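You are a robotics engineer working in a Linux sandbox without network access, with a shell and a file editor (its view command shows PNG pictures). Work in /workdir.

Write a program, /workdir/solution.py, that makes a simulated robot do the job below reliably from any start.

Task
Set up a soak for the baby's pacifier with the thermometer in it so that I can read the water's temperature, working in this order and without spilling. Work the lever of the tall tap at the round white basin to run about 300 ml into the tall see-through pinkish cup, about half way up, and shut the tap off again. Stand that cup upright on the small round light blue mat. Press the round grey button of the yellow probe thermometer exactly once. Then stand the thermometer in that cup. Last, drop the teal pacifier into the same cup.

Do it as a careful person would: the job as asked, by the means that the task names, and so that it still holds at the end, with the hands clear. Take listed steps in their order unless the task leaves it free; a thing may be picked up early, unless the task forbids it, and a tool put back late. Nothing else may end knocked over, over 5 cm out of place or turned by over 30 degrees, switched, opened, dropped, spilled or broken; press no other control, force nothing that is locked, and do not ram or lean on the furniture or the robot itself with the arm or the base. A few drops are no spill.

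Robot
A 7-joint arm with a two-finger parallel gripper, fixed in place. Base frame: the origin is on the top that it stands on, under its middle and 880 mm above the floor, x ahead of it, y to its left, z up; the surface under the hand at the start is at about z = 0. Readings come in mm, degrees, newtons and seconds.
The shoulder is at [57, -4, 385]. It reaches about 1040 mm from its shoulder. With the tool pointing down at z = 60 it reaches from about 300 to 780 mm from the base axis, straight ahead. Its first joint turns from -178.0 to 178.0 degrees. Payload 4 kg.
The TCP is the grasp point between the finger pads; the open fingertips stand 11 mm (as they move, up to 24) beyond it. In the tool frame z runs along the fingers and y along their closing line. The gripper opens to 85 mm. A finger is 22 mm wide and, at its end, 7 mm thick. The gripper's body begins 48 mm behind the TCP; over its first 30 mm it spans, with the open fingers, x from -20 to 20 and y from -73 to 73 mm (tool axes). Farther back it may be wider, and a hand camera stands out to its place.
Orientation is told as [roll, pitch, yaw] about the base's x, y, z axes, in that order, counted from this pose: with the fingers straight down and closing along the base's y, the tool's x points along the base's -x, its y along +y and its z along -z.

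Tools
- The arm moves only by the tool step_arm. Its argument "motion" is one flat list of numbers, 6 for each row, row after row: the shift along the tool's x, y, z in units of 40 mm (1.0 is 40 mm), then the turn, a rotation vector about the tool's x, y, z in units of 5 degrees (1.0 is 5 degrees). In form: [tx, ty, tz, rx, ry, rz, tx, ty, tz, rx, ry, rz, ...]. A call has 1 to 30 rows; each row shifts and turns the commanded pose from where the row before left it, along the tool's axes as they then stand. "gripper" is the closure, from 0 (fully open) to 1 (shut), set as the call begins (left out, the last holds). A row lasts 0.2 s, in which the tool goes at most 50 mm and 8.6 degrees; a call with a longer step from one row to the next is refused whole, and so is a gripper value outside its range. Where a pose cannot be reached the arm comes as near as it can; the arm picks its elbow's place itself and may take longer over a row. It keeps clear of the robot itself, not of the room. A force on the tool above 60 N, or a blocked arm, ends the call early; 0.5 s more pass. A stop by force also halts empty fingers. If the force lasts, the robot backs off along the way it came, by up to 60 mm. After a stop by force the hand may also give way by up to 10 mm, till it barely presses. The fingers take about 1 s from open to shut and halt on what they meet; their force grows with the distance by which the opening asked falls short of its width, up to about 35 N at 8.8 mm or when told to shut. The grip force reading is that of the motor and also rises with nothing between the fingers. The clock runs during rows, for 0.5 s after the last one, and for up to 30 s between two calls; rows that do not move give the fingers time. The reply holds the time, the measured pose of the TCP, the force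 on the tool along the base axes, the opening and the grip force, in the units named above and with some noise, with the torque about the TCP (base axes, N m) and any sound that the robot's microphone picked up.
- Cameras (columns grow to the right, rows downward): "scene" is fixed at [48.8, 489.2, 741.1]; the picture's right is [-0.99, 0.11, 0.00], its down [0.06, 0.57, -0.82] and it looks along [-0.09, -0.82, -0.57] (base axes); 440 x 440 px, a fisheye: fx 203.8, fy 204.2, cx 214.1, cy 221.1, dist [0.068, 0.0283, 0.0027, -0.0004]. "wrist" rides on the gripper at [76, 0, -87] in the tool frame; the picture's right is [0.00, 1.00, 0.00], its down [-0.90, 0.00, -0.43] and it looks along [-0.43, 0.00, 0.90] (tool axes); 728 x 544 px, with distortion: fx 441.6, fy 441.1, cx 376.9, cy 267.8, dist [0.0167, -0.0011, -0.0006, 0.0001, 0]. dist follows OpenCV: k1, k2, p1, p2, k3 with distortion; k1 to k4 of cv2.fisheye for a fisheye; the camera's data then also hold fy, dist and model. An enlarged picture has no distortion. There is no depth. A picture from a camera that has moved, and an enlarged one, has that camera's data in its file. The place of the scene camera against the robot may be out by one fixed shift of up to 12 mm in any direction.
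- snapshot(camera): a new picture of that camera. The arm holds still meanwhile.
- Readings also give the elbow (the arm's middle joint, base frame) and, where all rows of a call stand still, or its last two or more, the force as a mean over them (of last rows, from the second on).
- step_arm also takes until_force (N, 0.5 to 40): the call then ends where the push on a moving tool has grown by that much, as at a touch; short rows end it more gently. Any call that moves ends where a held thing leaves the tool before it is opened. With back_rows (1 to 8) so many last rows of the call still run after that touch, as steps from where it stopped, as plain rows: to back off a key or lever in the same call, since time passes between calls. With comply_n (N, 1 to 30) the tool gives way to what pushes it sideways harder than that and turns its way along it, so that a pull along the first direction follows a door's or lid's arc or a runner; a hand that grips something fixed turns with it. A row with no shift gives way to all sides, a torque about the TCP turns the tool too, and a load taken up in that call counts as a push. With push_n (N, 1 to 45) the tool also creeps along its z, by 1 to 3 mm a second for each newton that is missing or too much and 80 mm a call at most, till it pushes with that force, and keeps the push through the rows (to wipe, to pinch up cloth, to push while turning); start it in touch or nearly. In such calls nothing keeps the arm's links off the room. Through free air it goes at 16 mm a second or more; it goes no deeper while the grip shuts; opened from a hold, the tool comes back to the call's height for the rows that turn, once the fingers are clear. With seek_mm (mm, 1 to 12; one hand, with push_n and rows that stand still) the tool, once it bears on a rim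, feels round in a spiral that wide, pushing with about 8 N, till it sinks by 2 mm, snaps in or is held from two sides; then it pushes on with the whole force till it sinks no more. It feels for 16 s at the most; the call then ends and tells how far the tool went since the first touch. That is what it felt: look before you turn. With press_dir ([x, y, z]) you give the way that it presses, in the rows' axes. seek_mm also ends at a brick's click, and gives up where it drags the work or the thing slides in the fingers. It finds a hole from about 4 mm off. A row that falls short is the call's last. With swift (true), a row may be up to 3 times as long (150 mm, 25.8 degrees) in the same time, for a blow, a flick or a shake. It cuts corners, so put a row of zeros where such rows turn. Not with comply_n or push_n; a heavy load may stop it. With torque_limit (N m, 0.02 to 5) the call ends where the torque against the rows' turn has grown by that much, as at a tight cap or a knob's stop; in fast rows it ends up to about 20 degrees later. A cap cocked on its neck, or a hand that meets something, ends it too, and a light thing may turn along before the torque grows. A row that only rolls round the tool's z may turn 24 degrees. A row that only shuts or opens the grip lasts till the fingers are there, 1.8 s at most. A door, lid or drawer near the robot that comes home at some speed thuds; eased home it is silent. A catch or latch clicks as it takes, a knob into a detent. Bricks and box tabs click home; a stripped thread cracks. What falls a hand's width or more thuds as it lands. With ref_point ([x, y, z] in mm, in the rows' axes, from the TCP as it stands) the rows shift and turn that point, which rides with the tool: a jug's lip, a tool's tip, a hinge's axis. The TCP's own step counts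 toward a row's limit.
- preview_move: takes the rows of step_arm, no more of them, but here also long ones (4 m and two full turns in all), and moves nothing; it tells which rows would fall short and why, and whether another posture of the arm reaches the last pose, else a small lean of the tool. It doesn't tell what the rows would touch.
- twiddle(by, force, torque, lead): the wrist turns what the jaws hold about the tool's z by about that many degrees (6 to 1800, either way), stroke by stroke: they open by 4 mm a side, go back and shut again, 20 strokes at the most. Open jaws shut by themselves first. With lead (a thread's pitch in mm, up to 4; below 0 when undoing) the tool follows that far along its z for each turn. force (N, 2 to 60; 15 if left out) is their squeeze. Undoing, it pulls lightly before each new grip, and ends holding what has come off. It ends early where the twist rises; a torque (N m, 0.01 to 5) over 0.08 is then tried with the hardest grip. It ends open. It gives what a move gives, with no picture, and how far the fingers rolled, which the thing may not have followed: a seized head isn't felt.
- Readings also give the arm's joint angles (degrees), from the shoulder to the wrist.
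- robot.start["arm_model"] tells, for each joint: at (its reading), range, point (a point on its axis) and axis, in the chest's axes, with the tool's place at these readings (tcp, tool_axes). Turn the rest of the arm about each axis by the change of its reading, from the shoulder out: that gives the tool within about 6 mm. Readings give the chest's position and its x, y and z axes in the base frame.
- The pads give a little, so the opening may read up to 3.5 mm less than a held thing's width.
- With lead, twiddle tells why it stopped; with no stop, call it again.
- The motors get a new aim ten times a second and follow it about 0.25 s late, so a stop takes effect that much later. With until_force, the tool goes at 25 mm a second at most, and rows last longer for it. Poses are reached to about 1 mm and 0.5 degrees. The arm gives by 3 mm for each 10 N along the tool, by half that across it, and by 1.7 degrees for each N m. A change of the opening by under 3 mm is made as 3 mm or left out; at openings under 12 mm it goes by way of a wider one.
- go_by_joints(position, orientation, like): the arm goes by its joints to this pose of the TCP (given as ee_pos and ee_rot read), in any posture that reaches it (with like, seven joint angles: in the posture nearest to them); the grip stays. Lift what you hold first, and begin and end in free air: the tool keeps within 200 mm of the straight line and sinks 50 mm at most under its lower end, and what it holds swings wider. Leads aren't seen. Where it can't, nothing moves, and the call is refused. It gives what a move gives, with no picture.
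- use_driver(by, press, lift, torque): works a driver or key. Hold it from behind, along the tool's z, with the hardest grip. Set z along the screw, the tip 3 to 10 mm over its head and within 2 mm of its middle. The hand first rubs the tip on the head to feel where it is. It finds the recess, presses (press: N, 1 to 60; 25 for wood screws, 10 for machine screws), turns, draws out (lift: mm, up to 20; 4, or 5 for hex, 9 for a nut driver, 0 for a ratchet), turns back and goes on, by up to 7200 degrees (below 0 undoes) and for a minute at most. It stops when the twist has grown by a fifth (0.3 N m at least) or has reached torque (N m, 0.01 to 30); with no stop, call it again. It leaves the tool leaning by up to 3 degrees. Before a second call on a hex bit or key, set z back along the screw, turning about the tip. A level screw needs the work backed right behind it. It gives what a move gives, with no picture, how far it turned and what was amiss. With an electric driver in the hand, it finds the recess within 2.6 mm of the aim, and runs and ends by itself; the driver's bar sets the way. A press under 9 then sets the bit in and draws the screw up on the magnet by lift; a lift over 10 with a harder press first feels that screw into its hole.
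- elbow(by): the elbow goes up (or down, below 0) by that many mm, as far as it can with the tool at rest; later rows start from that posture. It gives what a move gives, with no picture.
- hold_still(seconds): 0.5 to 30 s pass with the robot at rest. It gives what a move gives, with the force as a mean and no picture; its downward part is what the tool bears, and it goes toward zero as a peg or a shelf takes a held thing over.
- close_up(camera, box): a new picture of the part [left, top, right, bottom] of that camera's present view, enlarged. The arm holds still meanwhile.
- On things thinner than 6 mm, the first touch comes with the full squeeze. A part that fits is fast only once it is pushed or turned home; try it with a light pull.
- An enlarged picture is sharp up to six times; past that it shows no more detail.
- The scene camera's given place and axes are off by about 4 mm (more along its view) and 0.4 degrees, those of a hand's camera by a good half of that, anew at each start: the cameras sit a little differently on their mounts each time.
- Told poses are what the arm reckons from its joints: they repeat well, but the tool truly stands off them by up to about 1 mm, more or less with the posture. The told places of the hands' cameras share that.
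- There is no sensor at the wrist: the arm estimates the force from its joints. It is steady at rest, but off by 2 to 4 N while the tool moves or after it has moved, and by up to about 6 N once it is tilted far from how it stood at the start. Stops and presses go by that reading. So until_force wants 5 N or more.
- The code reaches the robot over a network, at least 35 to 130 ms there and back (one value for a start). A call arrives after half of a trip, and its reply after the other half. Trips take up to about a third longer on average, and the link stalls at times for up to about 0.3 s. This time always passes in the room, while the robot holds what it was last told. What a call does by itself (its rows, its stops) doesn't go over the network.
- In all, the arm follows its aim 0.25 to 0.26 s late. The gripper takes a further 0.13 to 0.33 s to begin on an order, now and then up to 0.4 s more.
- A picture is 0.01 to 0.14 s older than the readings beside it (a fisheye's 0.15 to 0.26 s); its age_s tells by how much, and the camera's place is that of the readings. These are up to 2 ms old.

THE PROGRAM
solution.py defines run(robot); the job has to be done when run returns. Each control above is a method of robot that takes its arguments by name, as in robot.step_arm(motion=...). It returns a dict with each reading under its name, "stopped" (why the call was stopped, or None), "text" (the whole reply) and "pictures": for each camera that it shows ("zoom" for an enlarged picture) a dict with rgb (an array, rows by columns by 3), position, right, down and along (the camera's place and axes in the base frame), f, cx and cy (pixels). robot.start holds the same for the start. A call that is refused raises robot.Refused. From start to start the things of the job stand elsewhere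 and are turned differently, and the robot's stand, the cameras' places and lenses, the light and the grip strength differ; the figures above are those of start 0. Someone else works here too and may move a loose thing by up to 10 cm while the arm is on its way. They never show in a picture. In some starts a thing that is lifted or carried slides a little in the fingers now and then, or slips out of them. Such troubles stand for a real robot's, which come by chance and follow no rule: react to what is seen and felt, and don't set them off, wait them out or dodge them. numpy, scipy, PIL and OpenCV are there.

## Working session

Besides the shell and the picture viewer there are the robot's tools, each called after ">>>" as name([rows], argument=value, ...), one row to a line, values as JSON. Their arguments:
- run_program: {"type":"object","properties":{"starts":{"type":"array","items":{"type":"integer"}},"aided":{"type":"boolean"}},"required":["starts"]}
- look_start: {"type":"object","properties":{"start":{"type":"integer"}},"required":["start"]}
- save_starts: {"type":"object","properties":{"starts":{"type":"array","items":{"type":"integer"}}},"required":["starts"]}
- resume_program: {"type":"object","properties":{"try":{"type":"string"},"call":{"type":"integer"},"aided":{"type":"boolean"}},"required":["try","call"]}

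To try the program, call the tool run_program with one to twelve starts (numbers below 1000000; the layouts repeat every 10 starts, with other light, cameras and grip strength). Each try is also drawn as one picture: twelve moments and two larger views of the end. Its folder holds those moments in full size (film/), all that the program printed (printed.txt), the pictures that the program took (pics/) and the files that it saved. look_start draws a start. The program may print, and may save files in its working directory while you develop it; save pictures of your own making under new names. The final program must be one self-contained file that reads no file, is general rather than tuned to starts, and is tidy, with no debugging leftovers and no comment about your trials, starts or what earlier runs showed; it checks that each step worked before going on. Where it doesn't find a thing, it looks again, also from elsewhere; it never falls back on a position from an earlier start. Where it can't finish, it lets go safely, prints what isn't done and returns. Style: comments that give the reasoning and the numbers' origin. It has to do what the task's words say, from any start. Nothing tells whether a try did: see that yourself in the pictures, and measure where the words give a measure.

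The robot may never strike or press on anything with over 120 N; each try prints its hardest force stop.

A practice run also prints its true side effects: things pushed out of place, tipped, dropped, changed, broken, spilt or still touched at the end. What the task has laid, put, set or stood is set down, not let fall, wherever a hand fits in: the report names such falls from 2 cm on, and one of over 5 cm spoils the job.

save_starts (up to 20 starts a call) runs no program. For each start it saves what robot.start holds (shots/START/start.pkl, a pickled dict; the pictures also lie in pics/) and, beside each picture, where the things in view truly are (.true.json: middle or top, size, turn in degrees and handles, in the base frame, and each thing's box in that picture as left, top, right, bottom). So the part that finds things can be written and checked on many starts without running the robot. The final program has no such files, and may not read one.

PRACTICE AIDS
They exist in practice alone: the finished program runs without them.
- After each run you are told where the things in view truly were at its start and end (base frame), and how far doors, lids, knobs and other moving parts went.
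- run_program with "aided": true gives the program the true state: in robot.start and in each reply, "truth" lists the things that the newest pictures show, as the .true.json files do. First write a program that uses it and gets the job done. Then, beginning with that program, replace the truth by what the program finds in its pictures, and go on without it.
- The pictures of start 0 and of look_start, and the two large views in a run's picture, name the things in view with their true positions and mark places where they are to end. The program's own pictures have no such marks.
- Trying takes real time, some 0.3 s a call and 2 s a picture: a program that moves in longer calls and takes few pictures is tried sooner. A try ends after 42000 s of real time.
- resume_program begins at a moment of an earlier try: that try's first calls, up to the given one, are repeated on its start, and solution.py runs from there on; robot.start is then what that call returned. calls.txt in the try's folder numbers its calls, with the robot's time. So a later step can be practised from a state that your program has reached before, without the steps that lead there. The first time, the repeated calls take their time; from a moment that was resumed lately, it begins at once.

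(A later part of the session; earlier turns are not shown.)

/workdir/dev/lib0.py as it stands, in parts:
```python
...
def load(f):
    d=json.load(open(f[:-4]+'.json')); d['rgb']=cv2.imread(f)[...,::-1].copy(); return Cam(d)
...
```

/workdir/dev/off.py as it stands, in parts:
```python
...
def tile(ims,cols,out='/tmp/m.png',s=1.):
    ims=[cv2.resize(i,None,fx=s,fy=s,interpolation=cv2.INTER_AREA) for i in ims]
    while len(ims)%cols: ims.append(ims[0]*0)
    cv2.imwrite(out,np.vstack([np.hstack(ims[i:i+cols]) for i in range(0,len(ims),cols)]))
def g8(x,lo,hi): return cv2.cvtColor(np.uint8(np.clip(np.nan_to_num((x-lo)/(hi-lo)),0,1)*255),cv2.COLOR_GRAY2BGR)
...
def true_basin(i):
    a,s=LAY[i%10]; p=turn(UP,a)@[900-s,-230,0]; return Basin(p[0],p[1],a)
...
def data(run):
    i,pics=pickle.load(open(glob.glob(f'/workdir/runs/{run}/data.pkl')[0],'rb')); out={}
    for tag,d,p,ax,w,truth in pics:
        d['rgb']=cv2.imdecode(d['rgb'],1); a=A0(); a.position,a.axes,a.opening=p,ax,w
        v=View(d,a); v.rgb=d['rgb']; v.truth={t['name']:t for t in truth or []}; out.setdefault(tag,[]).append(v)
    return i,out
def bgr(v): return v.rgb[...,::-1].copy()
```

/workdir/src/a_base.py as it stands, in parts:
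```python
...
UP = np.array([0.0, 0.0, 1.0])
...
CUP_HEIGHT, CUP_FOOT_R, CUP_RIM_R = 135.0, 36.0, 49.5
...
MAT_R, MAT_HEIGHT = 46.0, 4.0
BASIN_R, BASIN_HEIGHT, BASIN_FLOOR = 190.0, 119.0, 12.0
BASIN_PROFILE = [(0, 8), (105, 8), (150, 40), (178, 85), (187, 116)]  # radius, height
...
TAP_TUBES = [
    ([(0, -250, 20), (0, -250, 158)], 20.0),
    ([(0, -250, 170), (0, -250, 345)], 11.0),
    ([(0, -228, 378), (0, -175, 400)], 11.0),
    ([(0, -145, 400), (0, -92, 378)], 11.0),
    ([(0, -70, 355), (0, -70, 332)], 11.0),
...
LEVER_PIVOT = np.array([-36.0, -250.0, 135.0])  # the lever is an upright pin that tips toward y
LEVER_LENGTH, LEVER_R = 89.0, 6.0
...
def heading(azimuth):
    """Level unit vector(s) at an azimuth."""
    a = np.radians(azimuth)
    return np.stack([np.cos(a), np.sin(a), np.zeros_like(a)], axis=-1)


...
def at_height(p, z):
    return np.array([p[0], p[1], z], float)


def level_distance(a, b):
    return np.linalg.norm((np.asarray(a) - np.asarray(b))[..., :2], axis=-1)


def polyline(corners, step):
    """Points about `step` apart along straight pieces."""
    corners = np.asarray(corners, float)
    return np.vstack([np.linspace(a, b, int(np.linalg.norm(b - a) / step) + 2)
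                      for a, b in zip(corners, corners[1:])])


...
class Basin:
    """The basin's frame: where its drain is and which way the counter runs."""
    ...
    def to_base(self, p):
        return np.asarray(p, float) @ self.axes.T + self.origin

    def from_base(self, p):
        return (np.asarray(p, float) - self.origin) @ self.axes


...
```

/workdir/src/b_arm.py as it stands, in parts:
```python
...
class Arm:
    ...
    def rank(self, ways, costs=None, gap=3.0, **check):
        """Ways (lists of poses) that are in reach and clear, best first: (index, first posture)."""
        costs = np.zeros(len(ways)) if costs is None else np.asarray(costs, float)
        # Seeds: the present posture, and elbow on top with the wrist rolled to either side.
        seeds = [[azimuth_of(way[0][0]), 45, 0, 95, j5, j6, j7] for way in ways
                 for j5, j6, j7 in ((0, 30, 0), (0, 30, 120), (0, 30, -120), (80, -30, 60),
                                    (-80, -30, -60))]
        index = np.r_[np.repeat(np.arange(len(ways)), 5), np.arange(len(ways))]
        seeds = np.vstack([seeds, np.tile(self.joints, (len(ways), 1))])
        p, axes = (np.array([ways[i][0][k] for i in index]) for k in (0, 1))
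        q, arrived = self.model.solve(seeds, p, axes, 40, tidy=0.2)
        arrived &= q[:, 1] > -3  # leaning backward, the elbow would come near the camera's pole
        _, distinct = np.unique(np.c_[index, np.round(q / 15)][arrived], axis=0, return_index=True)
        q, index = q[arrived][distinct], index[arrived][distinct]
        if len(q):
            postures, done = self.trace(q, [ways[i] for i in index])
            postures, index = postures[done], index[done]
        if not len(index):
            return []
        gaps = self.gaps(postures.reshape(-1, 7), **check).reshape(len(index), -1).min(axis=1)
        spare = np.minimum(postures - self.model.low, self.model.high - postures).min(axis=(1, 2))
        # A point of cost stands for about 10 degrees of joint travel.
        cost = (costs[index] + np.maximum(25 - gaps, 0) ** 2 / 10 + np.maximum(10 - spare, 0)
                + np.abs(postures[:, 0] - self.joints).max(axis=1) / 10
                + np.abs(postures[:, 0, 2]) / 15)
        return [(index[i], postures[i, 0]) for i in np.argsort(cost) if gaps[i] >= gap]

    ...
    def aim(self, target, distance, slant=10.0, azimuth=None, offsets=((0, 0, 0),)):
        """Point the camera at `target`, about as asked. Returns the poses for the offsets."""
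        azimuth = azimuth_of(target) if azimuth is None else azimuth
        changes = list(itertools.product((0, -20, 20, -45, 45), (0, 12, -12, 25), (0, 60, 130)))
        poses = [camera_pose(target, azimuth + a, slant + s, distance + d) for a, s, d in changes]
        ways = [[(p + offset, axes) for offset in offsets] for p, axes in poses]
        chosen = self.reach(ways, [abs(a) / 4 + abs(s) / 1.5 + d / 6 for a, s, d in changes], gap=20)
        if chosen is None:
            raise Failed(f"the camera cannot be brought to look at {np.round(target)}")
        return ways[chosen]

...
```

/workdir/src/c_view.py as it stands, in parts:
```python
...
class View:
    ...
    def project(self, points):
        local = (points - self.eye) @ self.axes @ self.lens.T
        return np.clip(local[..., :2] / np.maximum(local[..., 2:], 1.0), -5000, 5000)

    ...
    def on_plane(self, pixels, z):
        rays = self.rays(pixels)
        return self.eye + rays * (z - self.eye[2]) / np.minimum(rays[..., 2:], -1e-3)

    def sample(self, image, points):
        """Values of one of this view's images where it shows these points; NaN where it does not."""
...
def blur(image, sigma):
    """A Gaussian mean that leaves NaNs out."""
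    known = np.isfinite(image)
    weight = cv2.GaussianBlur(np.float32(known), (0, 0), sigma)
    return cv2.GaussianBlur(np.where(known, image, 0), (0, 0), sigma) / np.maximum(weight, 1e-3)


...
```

```bash
cd /workdir; python3 - <<'E'
s=open('src/b_arm.py').read()
s=s.replace('''        arrived &= q[:, 1] > -3  # leaning backward, the elbow would come near the camera's pole
''','''        # The elbow stays on top and ahead, away from the shelves and from the camera's pole.
        arrived &= (q[:, 1] > -3) & (np.abs(q[:, 2]) < 45)
''')
s=s.replace("(0, 12, -12, 25), (0, 60, 130)","(0, 12, -12, 25, -25, -36),\n                                         (0, 60, 130)")
open('src/b_arm.py','w').write(s)
E
cat >> dev/off.py <<'E'
RUNS=['014_start%d'%k for k in (10,1,2,3,14,5,6,17,8,9)]
TT=pickle.load(open('/workdir/dev/T.pkl','rb'))
def crop(v,im,P,half,out=240):
    u,w=v.project(np.array(P,float)); h=half*441/np.linalg.norm(v.eye-P)
    M=np.array([[out/2/h,0,out/2-u*out/2/h],[0,out/2/h,out/2-w*out/2/h]]); return cv2.warpAffine(im,M,(out,out),flags=cv2.INTER_CUBIC)
E
cat > dev/t8.py <<'E'
exec(open('/workdir/dev/off.py').read())
rows=[[] for _ in range(6)]
for r in RUNS:
    i,D=data(r); P=np.array(TT[i%10]['measuring cup'])
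    for k,v in enumerate((D['cup'][0],D['scanA'][0])):
        for j,im in enumerate((bgr(v),g8(v.red,-.1,.3),g8(v.red+v.blue,-.15,.25))): rows[3*k+j].append(crop(v,im,P,95,200))
tile(sum(rows,[]),10)
E
python3 dev/t8.py
```

```text
(no output)
```

View /tmp/m.png

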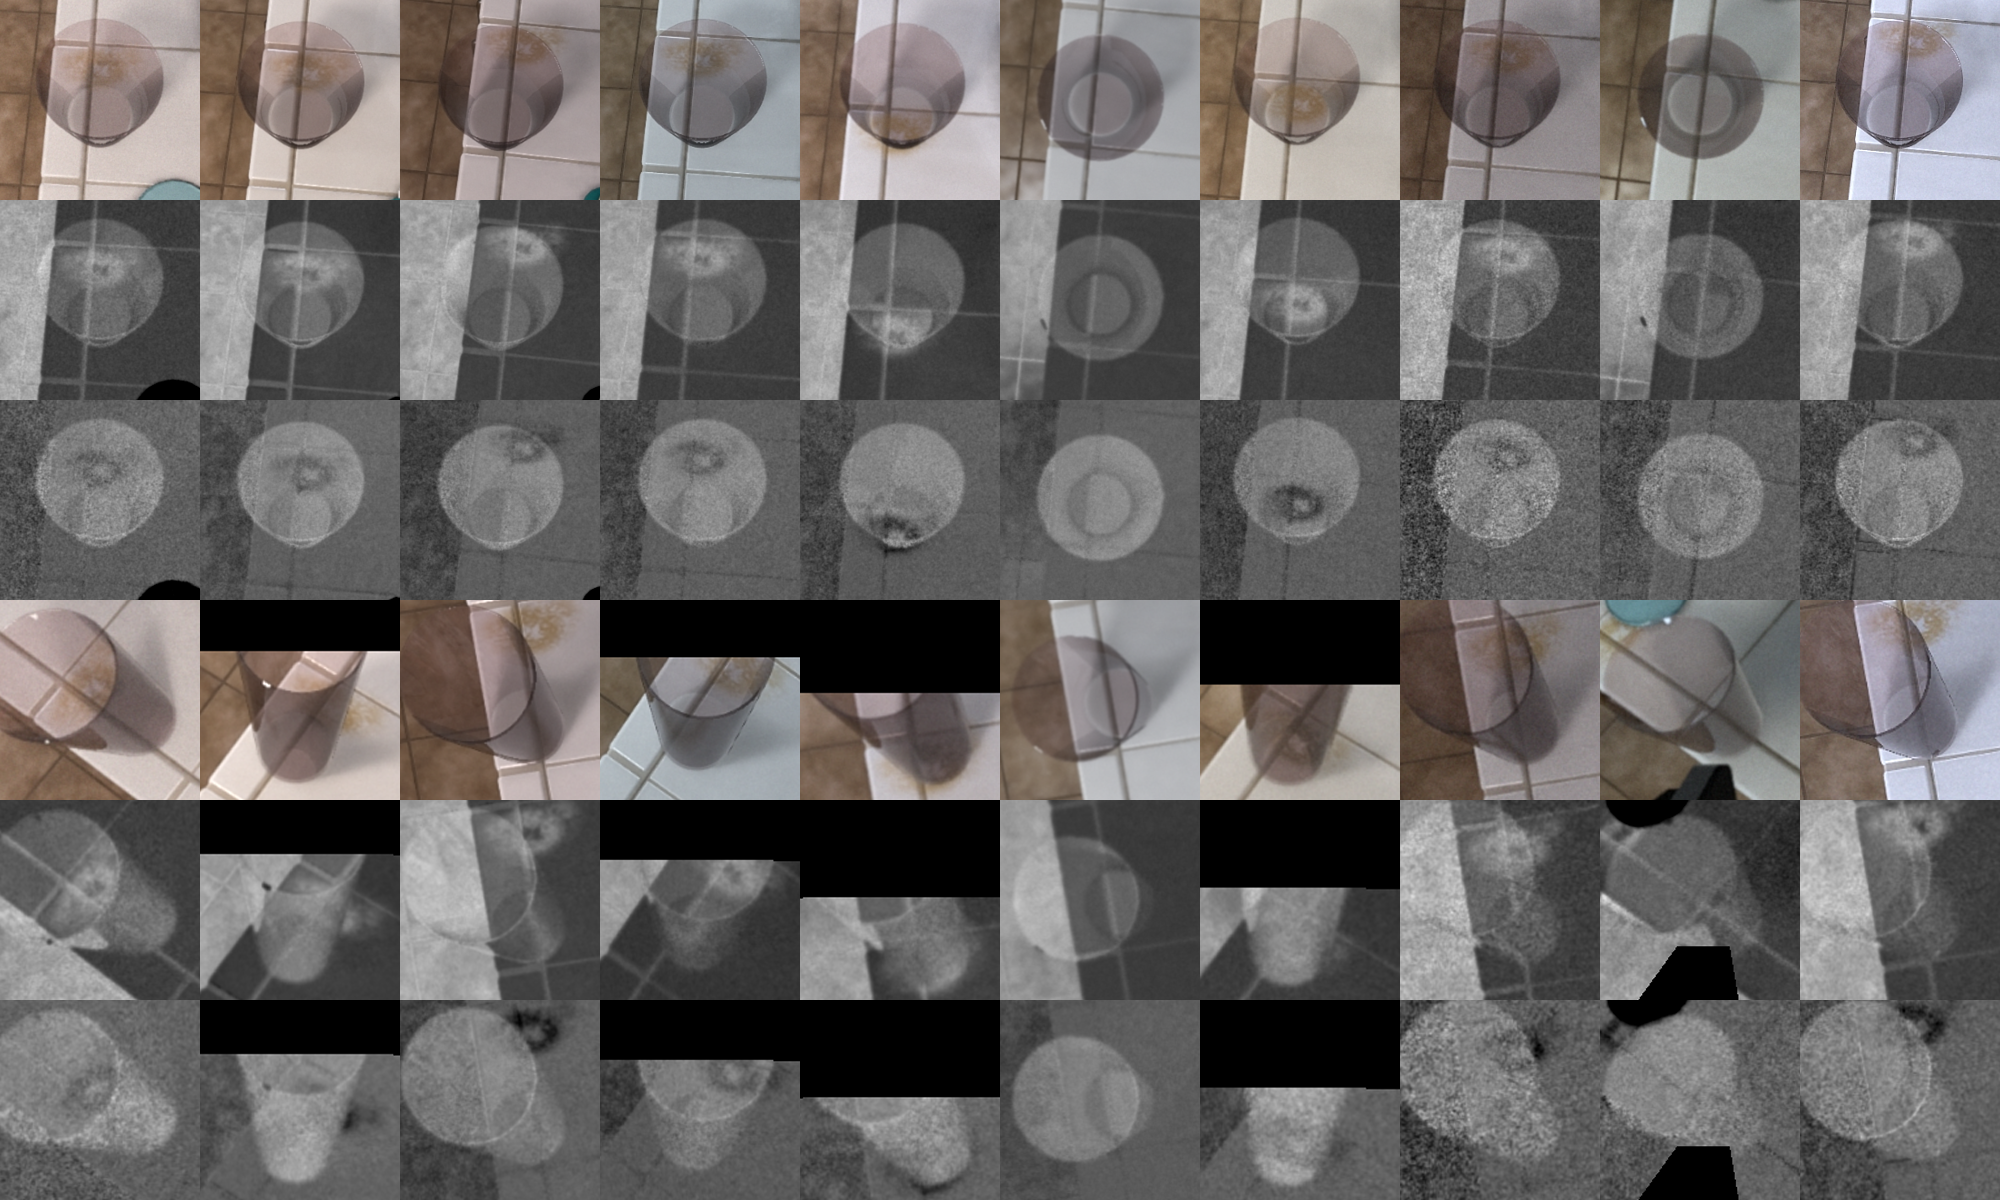

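```bash
cd /workdir; cat > dev/t8.py <<'E'
exec(open('/workdir/dev/off.py').read())
rows=[[] for _ in range(8)]
for r in RUNS:
    i,D=data(r); T=TT[i%10]; b=true_basin(i)
    v=D['paci'][0]
    for j,im in enumerate((bgr(v),g8(v.red,-1,.3),g8(v.blue,-.6,.2))): rows[j].append(crop(v,im,T['pacifier'],45,200))
    v=D['thermo'][0]
    for j,im in enumerate((bgr(v),g8(v.blue,-1.2,.2))): rows[3+j].append(crop(v,im,T['probe thermometer'],95,200))
    v=D['basin'][0]
    for j,im in enumerate((bgr(v),g8(v.blue,-.25,.1),g8(v.light,-1.2,.2))): rows[5+j].append(crop(v,im,b.to_base([0,-190,250]),230,200))
tile(sum(rows,[]),10)
E
python3 dev/t8.py
```

```text
(no output)
```

View /tmp/m.png

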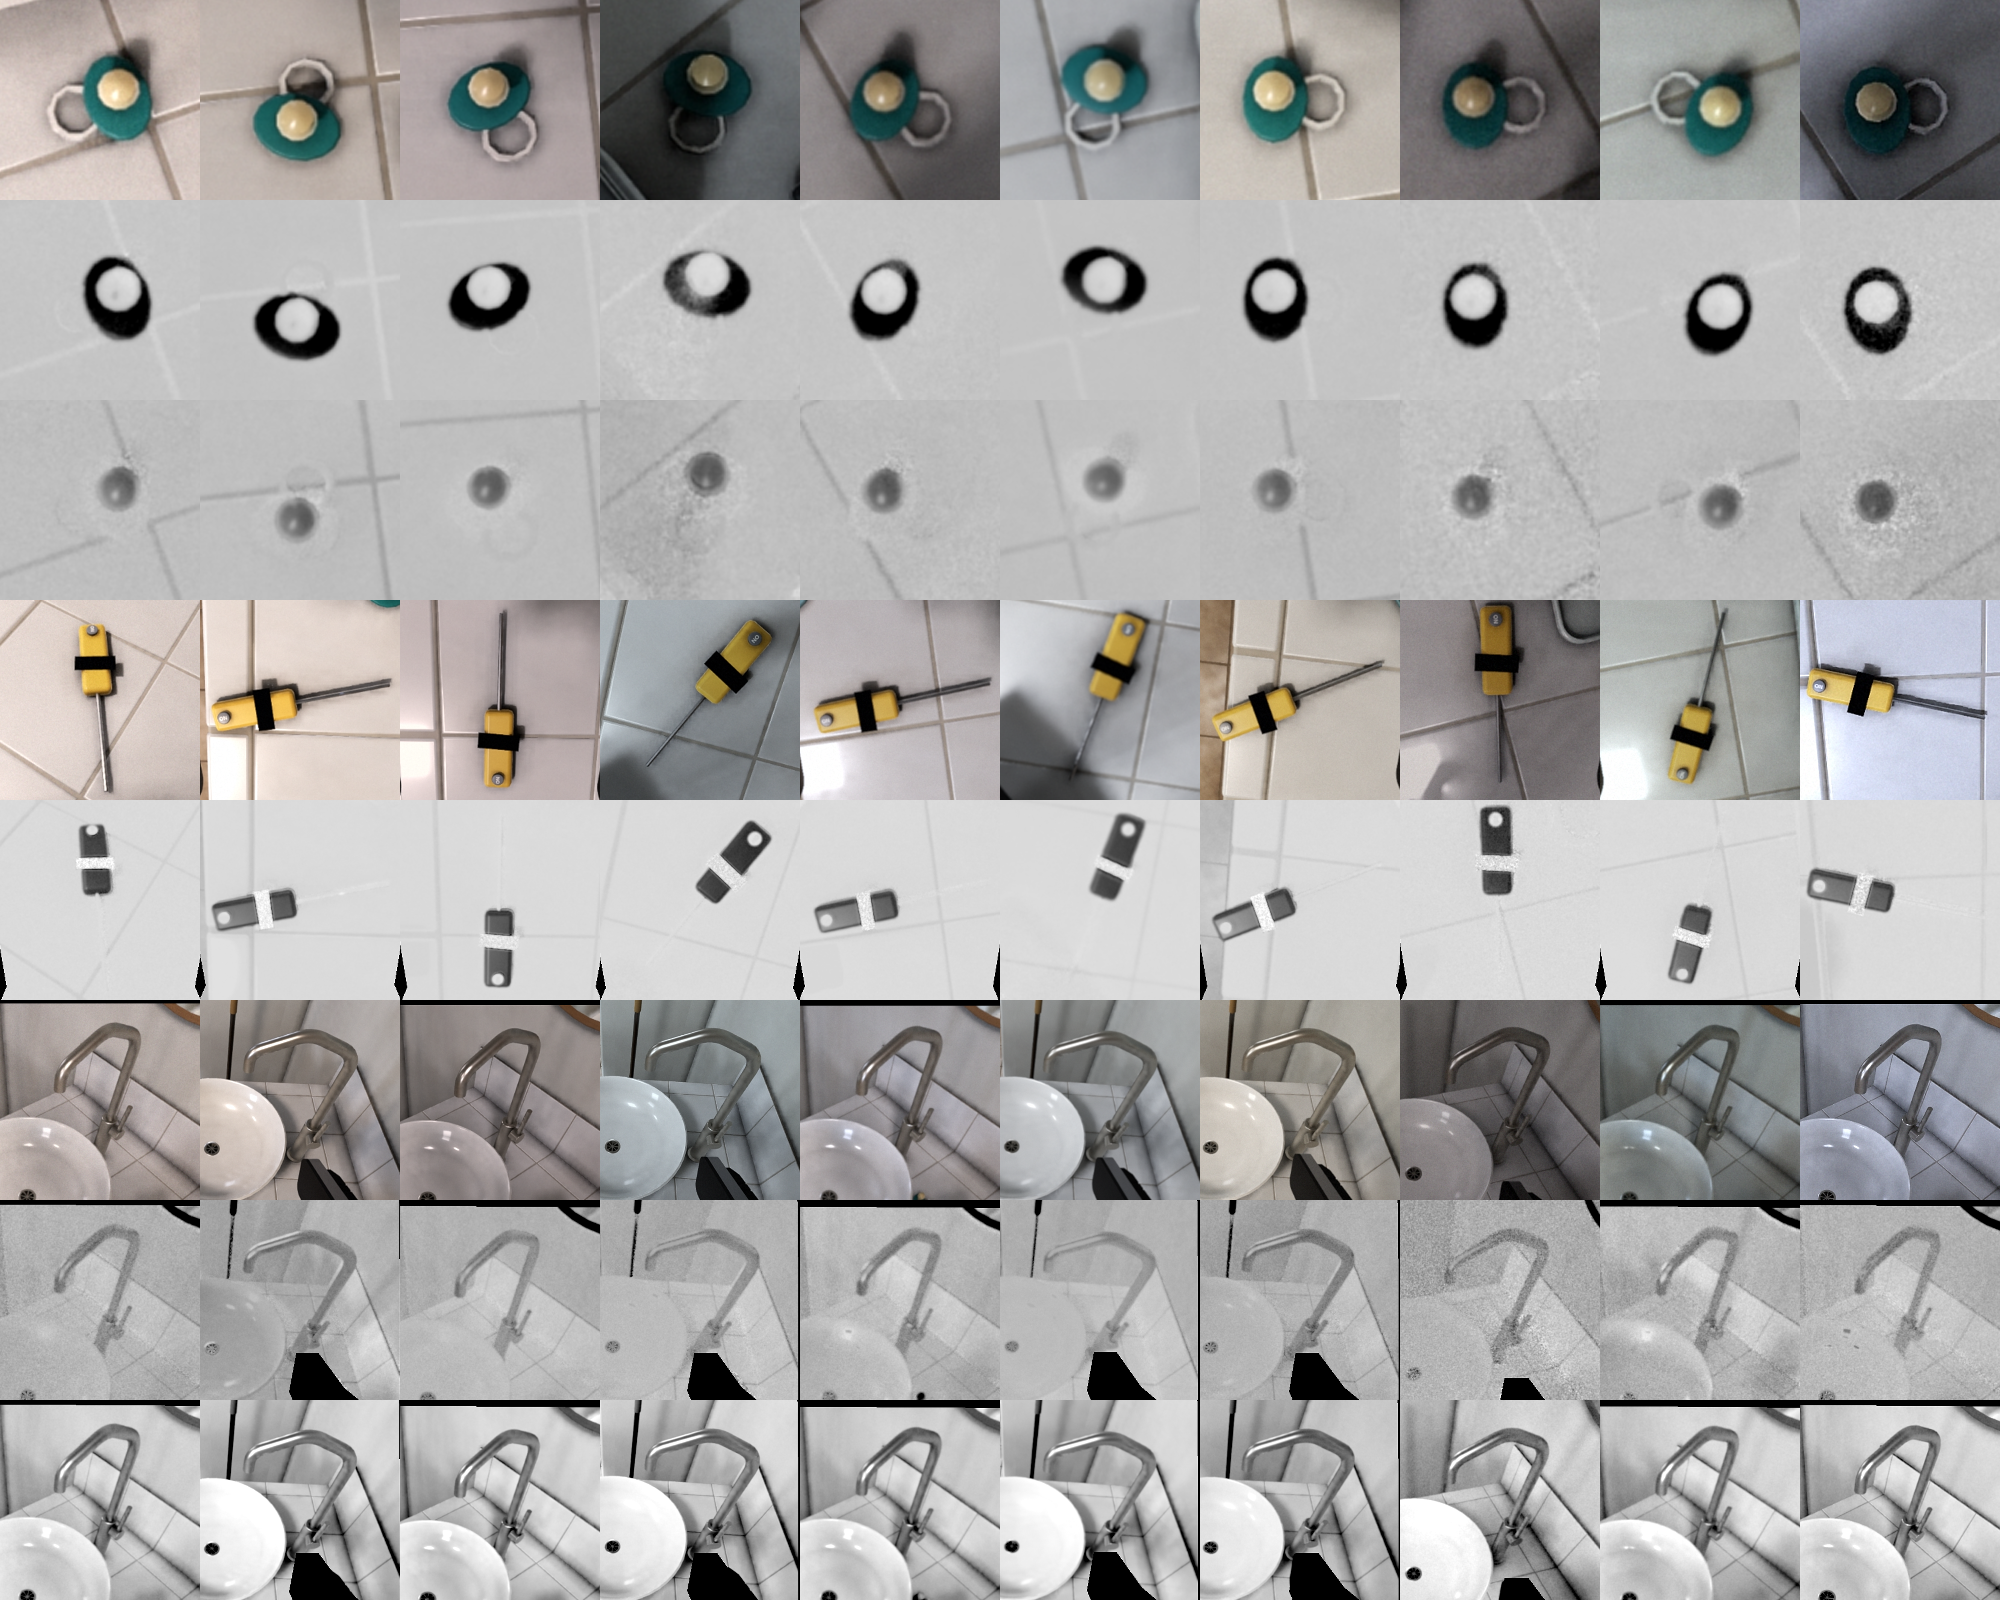

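```bash
cd /workdir; cat > src/d_find.py <<'E'

# ---------------------------------------------------------------- finding things
# Each finder returns what it found and a score of up to 1: the share of the thing's outline that
# the picture bears out.

ROUND = heading(np.arange(0, 360, 7.5))


def contrast(view, image, points, outward, width, full):
    """Mean over an outline of how much `image` is higher inside it; `full` is a clear step."""
    inside, outside = (view.sample(image, points + side * width * outward) for side in (-1, 1))
    return np.nan_to_num(np.tanh((inside - outside) / full)).mean(axis=-1)


def climb(score, start, spans):
    """Best parameters near `start`: a grid round the best so far, finer in each round.

    The first span is a length. Outlines are probed half that wide, and 1.5 mm at the last.
    """
    best, spans = np.array(start, float), np.array(spans, float)
    grid = np.array(list(itertools.product((0, -0.5, 0.5, -1, 1), repeat=len(best))))
    while True:
        trials = best + grid * spans
        scores = score(trials, max(spans[0] / 2, 1.5))
        best = trials[np.argmax(scores)]
        if spans[0] < 0.6:
            return best, scores.max()
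        spans *= 0.6


def search(view, score, step, near=None):
    """Best place (x, y) on the counter for a round thing, anywhere in reach or `near` a point."""
    middle, half = (np.zeros(2), 1100) if near is None else (near[:2], 140)
    ticks = np.arange(-half, half, step)
    places = middle + np.stack(np.meshgrid(ticks, ticks), -1).reshape(-1, 2)
    pixels = view.project(raised(places, 0)[:, 0])
    places = places[np.all((pixels > 0) & (pixels < view.size), axis=1)
                    & (level_distance(places, middle) < half)]
    if not len(places):
        return middle, 0.0
    scores = np.concatenate([score(part, step) for part in np.array_split(places, len(places) // 4000 + 1)])
    fits = []
    for _ in range(3):
        fits.append(climb(score, places[np.argmax(scores)], [step, step]))
        scores[level_distance(places, fits[-1][0]) < 40] = -1
    return max(fits, key=lambda fit: fit[1])


def raised(places, z):
    """Rows of (x, y, ...) as points at a height, shaped to have an outline added."""
    return np.c_[places[:, :2], np.full(len(places), z)][:, None]


def find_drain(view):
    """The drain: a dark disc on a plain white floor, with the basin's rim round it."""
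    light = blur(view.light, 1.5)

    def score(places, width):
        middle = raised(places, BASIN_FLOOR)
        dark = contrast(view, -light, middle + DRAIN_R * ROUND[::2], ROUND[::2], max(width, 3), 0.25)
        floor = view.sample(light, middle + np.vstack([r * ROUND[::2] for r in (32, 48)]))
        plain = np.nan_to_num(np.exp(-floor.std(axis=1) / 0.15))
        return dark * plain

    place, strength = search(view, score, 7)
    rim = [view.sample(light, at_height(place, BASIN_HEIGHT) + (BASIN_R + d) * ROUND) for d in (-8, 0, 8)]
    marked = np.mean(np.ptp(rim, axis=0) > 0.05)
    return at_height(place, 0), strength * min(1.0, 2 * marked)


def tap_outline(view, frames):
    """Outline of the tap and its upright lever, for rows of the basin's (x, y, azimuth)."""
    rods = TAP_TUBES[1:] + [([LEVER_PIVOT + 25 * UP, LEVER_PIVOT + (LEVER_LENGTH - 5) * UP], LEVER_R)]
    lines = [polyline(corners, 10.0) for corners, _ in rods]
    radii = np.concatenate([np.full(len(line), rod[1]) for line, rod in zip(lines, rods)])
    axes = Rotation.from_euler("z", frames[:, 2:], degrees=True).as_matrix().transpose(0, 2, 1)
    middle = raised(frames, 0) + np.vstack(lines) @ axes
    side = np.cross(np.vstack([np.gradient(line, axis=0) for line in lines]) @ axes, middle - view.eye)
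    side /= np.linalg.norm(side, axis=-1, keepdims=True)
    side = np.concatenate([side, -side], axis=1)
    return np.tile(middle, (1, 2, 1)) + np.tile(radii, 2)[:, None] * side, side


def fit_basin(views, start, spans):
    """The basin's frame, from the drain and the tap, which are both darker than what is behind."""
    def score(frames, width):
        drain = raised(frames, BASIN_FLOOR) + DRAIN_R * ROUND
        return np.mean([0.7 * contrast(v, -v.light, *tap_outline(v, frames), width, 0.2)
                        + 0.3 * contrast(v, -v.light, drain, ROUND, width, 0.3) for v in views], axis=0)

    frame, strength = climb(score, start, spans)
    return Basin(*frame), strength


def find_basin(view, drain):
    """Try the tap on all sides of the drain, then fit the whole."""
    frames = np.c_[np.tile(drain[:2], (360, 1)), np.arange(-180, 180)]
    scores = contrast(view, -view.light, *tap_outline(view, frames), 6, 0.2)
    return fit_basin([view], frames[np.argmax(scores)], [8, 8, 2])


def cup_outline(view, feet, axes=np.eye(3)):
    """The cup's silhouette: its foot where the wall faces the camera, elsewhere its rim."""
    outward, up = ROUND @ np.swapaxes(axes, -1, -2), axes[..., None, :, 2]
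    foot = feet + CUP_FOOT_R * outward
    normal = outward - up * (CUP_RIM_R - CUP_FOOT_R) / CUP_HEIGHT
    facing = np.sum(normal * (view.eye - foot), axis=-1, keepdims=True) > 0
    return np.where(facing, foot, feet + CUP_RIM_R * outward + CUP_HEIGHT * up), outward


def pinkness(view):
    """The cup tints all behind it by about 0.08. Teal and yellow must not pass for its surround."""
    return np.maximum(blur(view.red + view.blue, 1.5), -0.04) + 0 * view.light


def find_cup(view, near=None, foot_z=0.0):
    """Middle of the upright cup's foot."""
    pink = pinkness(view)

    def score(places, width):
        return contrast(view, pink, *cup_outline(view, raised(places, foot_z)), max(width, 2.5), 0.04)

    place, strength = search(view, score, 8, near)
    return at_height(place, foot_z), strength


def find_mat(view, near=None):
    """Middle of the mat's top: a disc of a light blue-green, paler than the teal things."""
    pale_teal = np.exp(-((view.red + 0.33) / 0.22) ** 2)

    def score(places, width):
        middle = raised(places, MAT_HEIGHT)
        filled = np.nan_to_num(view.sample(pale_teal, middle + 20 * ROUND[::4])).mean(axis=1)
        return filled * contrast(view, pale_teal, middle + MAT_R * ROUND, ROUND, width, 0.3)

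    place, strength = search(view, score, 8, near)
    return at_height(place, MAT_HEIGHT), strength


def blobs(view, mask, z, smallest, largest):
    """The mask's patches of a given area (mm2), each as its pixels' points on the level z."""
    labels, _ = ndimage.label(mask)
    for number, box in enumerate(ndimage.find_objects(labels), 1):
        rows, columns = np.nonzero(labels[box] == number)
        points = view.on_plane(np.c_[columns + box[1].start, rows + box[0].start], z)
        depth = (points - view.eye) @ view.axes[:, 2]
        area = np.sum((depth / view.lens[0, 0]) ** 2 * depth / (view.eye[2] - z))
        if smallest < area < largest:
            yield points


def thermometer_score(view, origins, axes, width):
    """How well the thermometer fits, for rows of its middle and its axes (along, across, up)."""
    def place(points):
        return origins[:, None] + np.asarray(points, float) @ axes.transpose(0, 2, 1)

    # The body's outline, but for where the display lies across it.
    side = [((u, v * BODY_HALF_WIDTH, 0), (0, v, 0)) for u in (-80, -72, -64, -56, -48, -17, -10) for v in (-1, 1)]
    side += [((u, v, 0), (d, 0, 0)) for u, d in zip(BODY_ENDS, (-1, 1)) for v in (-9, -5, 5, 9)]
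    points, outward = place([s[0] for s in side]), place([s[1] for s in side]) - origins[:, None]
    facing = np.sum(outward * (view.eye - points), axis=-1, keepdims=True) > 0
    points = points + np.where(facing, -5, 5) * axes[:, None, :, 2]
    body = contrast(view, -view.blue, points, outward, width, 0.4)
    outward = ROUND[::4] @ axes.transpose(0, 2, 1)
    button = contrast(view, view.blue, place([BUTTON - 2 * UP]) + BUTTON_R * outward, outward, min(width, 3), 0.4)
    rod = place([(u, 0, 0) for u in range(5, 80, 8)])
    probe = np.minimum(*(contrast(view, -view.light, rod + 3 * across, across, 3, 0.2)
                         for across in (axes[:, None, :, 1], -axes[:, None, :, 1])))
    return 0.7 * body + 0.2 * button + 0.1 * probe


def find_thermometer(view):
    """The lying thermometer's middle, and the azimuth toward its tip."""
    def score(rows, width):  # rows hold the middle of the yellow body, which the pictures fix best
        axes = Rotation.from_euler("z", rows[:, 2:], degrees=True).as_matrix()
        return thermometer_score(view, raised(rows, 7)[:, 0] - np.mean(BODY_ENDS) * axes[..., 0], axes, width)

    fits = [(np.zeros(3), 0.0)]
    for points in blobs(view, view.blue < -0.5, 12, 400, 3500):
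        # The patch is the longer part of the body, up to the display, or the whole body.
        middle = points.mean(axis=0)
        rows = np.array([[*(middle + shift * heading(a))[:2], a] for a in range(0, 360, 10) for shift in (0, 9, 18)])
        fits.append(climb(score, rows[np.argmax(score(rows, 5))], [8, 8, 8]))
    row, strength = max(fits, key=lambda fit: fit[1])
    return (at_height(row, 7) - np.mean(BODY_ENDS) * heading(row[2]), row[2]), strength


def find_pacifier(view):
    """The bulb of the pacifier's teat and the middle of its shield: cream next to strong teal."""
    teal = blur(view.red, 1.0) + 0 * view.light < -0.45
    cream = (blur(view.blue, 1.0) < -0.16) & (view.red > -0.1)
    fits = [(None, 0.0)]
    for bulb in blobs(view, cream, BULB_HEIGHT, 70, 450):
        middle = bulb.mean(axis=0)
        for shield in blobs(view, teal, 9, 150, 1400):
            touching = cKDTree(view.project(shield)).query(view.project(bulb))[0].min() < 4
            if touching and np.ptp(shield, axis=0).max() < 55:
                rim = contrast(view, -view.blue, middle + BULB_R * ROUND, ROUND, 4, 0.15)
                fits.append(((middle, shield.mean(axis=0)), rim))
    return max(fits, key=lambda fit: fit[1])
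E
python3 - <<'E'
s=open('/workdir/src/a_base.py').read()
s=s.replace("BASIN_R, BASIN_HEIGHT, BASIN_FLOOR = 190.0, 119.0, 12.0","""BULB_R, BULB_HEIGHT = 8.5, 26.0  # the pacifier's teat, when it lies on its shield
# The thermometer in its own frame: from its middle, x toward the tip and z out of the display.
BODY_ENDS, BODY_HALF_WIDTH, TIP = (-85.0, -5.0), 14.0, np.array([85.0, 0.0, 0.0])
BUTTON, BUTTON_R, DISPLAY = np.array([-73.0, 0.0, 11.0]), 6.0, np.array([-31.0, 0.0, 8.0])
BASIN_R, BASIN_HEIGHT, BASIN_FLOOR, DRAIN_R = 190.0, 119.0, 12.0, 21.0""")
open('/workdir/src/a_base.py','w').write(s)
E
cat > dev/t9.py <<'E'
exec(open('/workdir/dev/off.py').read())
np.set_printoptions(precision=1,suppress=True)
for r in RUNS:
    i,D=data(r); b=true_basin(i); t=time.time(); out=[]
    for v in D['survey']+D['basin']+[D['scanA'][0]]+D['lever']+D['thermo']:
        p,s=find_drain(v); out.append('%4.0f/%.2f'%(level_distance(p,b.origin),s))
    v=D['basin'][0]; f,s=find_basin(v,find_drain(v)[0]); f2,s2=fit_basin([v]+D['tap'],[*f.origin[:2],f.azimuth],[5,5,1.5])
    print(i,' '.join(out),'|',b.from_base(f.origin)[:2],'%.2f %.2f'%(f.azimuth-b.azimuth,s),b.from_base(f2.origin)[:2],'%.2f %.2f'%(f2.azimuth-b.azimuth,s2),'t%.0f'%(time.time()-t))
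E
python3 dev/t9.py
```

```text
10    2/0.86    3/0.81  462/0.33  318/0.09  617/0.01 | [ 5.5 -4.9] 0.14 0.71 [ 5.  -4.3] -0.04 0.58 t1
1    4/0.89    5/0.86    6/0.44  400/0.10  521/0.02 | [-1.5 -0.2] 1.56 0.64 [-1.4  1.5] 0.30 0.55 t1
2    8/0.84    4/0.75  334/0.53  311/0.11  592/0.00 | [-4.5  4.1] 0.41 0.79 [-3.9  4. ] 0.30 0.80 t1
3    5/0.60    6/0.88    3/0.87    3/0.47  160/0.10  519/0.00 | [ 2.1 -4.7] 1.26 0.66 [-0.2  0.6] -0.48 0.54 t1
14    4/0.62    6/0.82    3/0.79  464/0.25  447/0.05  555/0.00 | [-2.2 -1.9] 0.20 0.81 [-2.4 -1.3] 0.09 0.82 t1
5    4/0.46    5/0.86    5/0.88  385/0.44  454/0.06  466/0.06 | [-4.6  1.8] 1.43 0.56 [-1.2  1.7] 0.74 0.68 t1
6    7/0.88    8/0.90    9/0.48  459/0.06  527/0.00 | [2.  3.2] 1.15 0.63 [3.9 0.2] -0.29 0.50 t1
17  226/0.20    5/0.87    6/0.86  225/0.14  455/0.04  523/0.00 | [0.6 0.6] 1.12 0.65 [ 5.  -0.5] -0.19 0.62 t1
8    4/0.89    3/0.78    3/0.76  318/0.13  490/0.00 | [ 0.9 -1. ] 0.22 0.75 [-0.8 -0.2] 0.34 0.75 t1
9    6/0.84    1/0.82  288/0.14  164/0.09  747/0.07 | [ 2.8 -2.4] -0.04 0.80 [ 3.1 -2.3] -0.25 0.73 t1
```

```bash
cd /workdir; cat > dev/t10.py <<'E'
exec(open('/workdir/dev/off.py').read())
def paci(v):
    f,s=find_pacifier(v); return (np.zeros(3) if f is None else f[0]),s
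def thermo(v):
    f,s=find_thermometer(v); return f[0],s
for name,fn,tag in (('measuring cup',find_cup,'cup'),('drip mat',find_mat,'mat'),('probe thermometer',thermo,'thermo'),('pacifier',paci,'paci')):
  print(name); t=time.time()
  for r in RUNS:
    i,D=data(r); P=np.array(TT[i%10][name]); out=[]
    for v in [D['survey'][-1],D['basin'][0],D['scanA'][0],D['scanA'][3],D['scanB'][0],D['scanB'][2],D['tap'][0]]:
        p,s=fn(v); d=level_distance(p,P); out.append(('%3.0f/%.2f'%(d,s) if d<25 else '  x/%.2f'%s))
    p,s=fn(D[tag][0]); print('%2d'%i,' '.join(out),'|',(p-P)[:2],'%.2f'%s)
  print(time.time()-t)
E
python3 dev/t10.py
```

```text
measuring cup
10   1/0.68   1/0.40   1/0.75   2/0.76   3/0.38   4/0.37   x/0.13 | [1.2 0.9] 0.86
 1   4/0.68   1/0.52   5/0.32   5/0.34   2/0.36   3/0.35   x/0.11 | [-0.3 -0.3] 0.89
 2  10/0.74   x/0.14   4/0.77   5/0.80   2/0.39   2/0.37   x/0.10 | [-2.1  2.3] 0.88
 3   4/0.78   2/0.47   4/0.28   x/0.28   4/0.37   3/0.37   x/0.15 | [ 2.1 -0.1] 0.83
14   0/0.63   4/0.30   2/0.31   x/0.22   2/0.37   2/0.36   x/0.13 | [-0.3 -1.3] 0.88
 5   x/0.24   x/0.14   1/0.73   1/0.76   x/0.22   x/0.21   x/0.11 | [-0.3 -0.7] 0.91
 6   7/0.59   7/0.46   8/0.32   9/0.33   6/0.36   6/0.36   x/0.11 | [3.  3.1] 0.82
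17   1/0.69   x/0.20   2/0.75   2/0.46   4/0.37   4/0.36   x/0.15 | [-1.8  2.7] 0.84
 8   2/0.62   x/0.15   4/0.56   2/0.55   x/0.31   x/0.22   x/0.15 | [0.3 0.6] 0.89
 9   3/0.77   x/0.14   4/0.76   5/0.57   7/0.37   7/0.36   x/0.12 | [1.1 1.2] 0.89
19.82196569442749
drip mat
10   3/0.62   x/0.03   1/0.69   1/0.69   x/0.10   x/0.21   x/0.00 | [1.  0.4] 0.77
 1   4/0.76   1/0.71   3/0.80   3/0.80   1/0.22   2/0.74   x/0.00 | [-1.  -0.1] 0.82
 2   6/0.79   3/0.82   6/0.83   6/0.84   3/0.42   3/0.77   x/0.00 | [-1.7  3.6] 0.86
 3   5/0.87   1/0.82   2/0.89   2/0.91   1/0.85   1/0.85   x/0.00 | [ 1.9 -0.9] 0.88
14   1/0.68   x/0.02   3/0.68   3/0.68   x/0.10   x/0.22   x/0.01 | [-0.4 -2.1] 0.75
 5   5/0.79   0/0.80   2/0.85   3/0.86   0/0.85   0/0.84   x/0.00 | [-0.5 -0.2] 0.88
 6   6/0.65   5/0.39   6/0.69   6/0.71   x/0.07   x/0.16   x/0.00 | [2.7 1.7] 0.72
17   3/0.80   4/0.83   4/0.85   4/0.84   3/0.70   3/0.85   x/0.01 | [-1.2  3.1] 0.89
 8   3/0.76   2/0.77   3/0.81   4/0.77   x/0.26   5/0.55   x/0.01 | [0.3 0. ] 0.87
 9   5/0.81   2/0.87   5/0.86   4/0.87   3/0.80   3/0.86   x/0.01 | [-0.   0.6] 0.89
16.256054401397705
probe thermometer
10   x/0.28   x/0.30   2/0.56   3/0.71   x/0.17   x/0.16   x/0.00 | [1.1 2.7] 0.82
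 1   x/0.25   x/0.27   2/0.62   5/0.56   x/0.18   x/0.21   x/0.00 | [-0.4 -0.6] 0.80
 2   x/0.27   x/0.27   x/0.28   x/0.17   x/0.19   x/0.17   x/0.00 | [-1.7  2.4] 0.86
 3   x/0.19   x/0.29   0/0.81   1/0.83   x/0.19   x/0.19   x/0.00 | [ 1.5 -0.6] 0.95
14   x/0.25   x/0.26   2/0.67   2/0.70   x/0.16   x/0.15   x/0.00 | [-0.6 -2.4] 0.75
 5   x/0.00   x/0.33   0/0.69   0/0.71   x/0.15   x/0.19   x/0.00 | [-0.2 -1.2] 0.80
 6   x/0.24   x/0.29   6/0.64   6/0.60   x/0.20   x/0.16   x/0.00 | [-32.1  66.9] 0.33
17   1/0.51   x/0.29   2/0.75   2/0.76   x/0.17   x/0.18   x/0.00 | [-0.2  2. ] 0.92
 8   x/0.29   x/0.00   1/0.75   1/0.74   x/0.19   x/0.20   x/0.00 | [-0.1 -1. ] 0.81
 9   x/0.29   x/0.23   x/0.22   x/0.31   x/0.20   x/0.19   x/0.00 | [1.1 2.4] 0.87
13.050412654876709
pacifier
10  11/0.76  11/0.86   9/0.82   8/0.77  10/0.89  10/0.88   x/0.00 | [  1.8 -10.1] 0.88
 1  13/0.81   9/0.92  10/0.87  11/0.86   x/0.00   x/0.00   x/0.00 | [-9.4  2.1] 0.91
 2  14/0.86   x/0.00   6/0.93   5/0.92   x/0.00   x/0.00   x/0.00 | [ 6.7 -0.5] 0.94
 3   x/0.00   x/0.00   x/0.00   x/0.00  11/0.93   x/0.00   x/0.00 | [10.7 -1.7] 0.92
14  13/0.69  10/0.80  10/0.50   x/0.00   6/0.89   7/0.88  10/0.84 | [6.2 4.5] 0.92
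 5  13/0.86   x/0.00  10/0.91  10/0.88  11/0.93  11/0.93   x/0.00 | [9.3 3. ] 0.94
 6   9/0.80  12/0.89  14/0.84  14/0.82   8/0.88   9/0.89   x/0.00 | [5.2 9.9] 0.88
17   x/0.00  13/0.88  14/0.82  14/0.82  11/0.92  11/0.91  12/0.91 | [-3.  11.3] 0.95
 8   8/0.84  10/0.87  10/0.75  11/0.74  11/0.93  11/0.92   x/0.00 | [-6.5 -7.4] 0.93
 9   x/0.00   x/0.00  16/0.80  16/0.64  12/0.94  13/0.92  19/0.49 | [ 4.  10.2] 0.96
13.465142726898193
```

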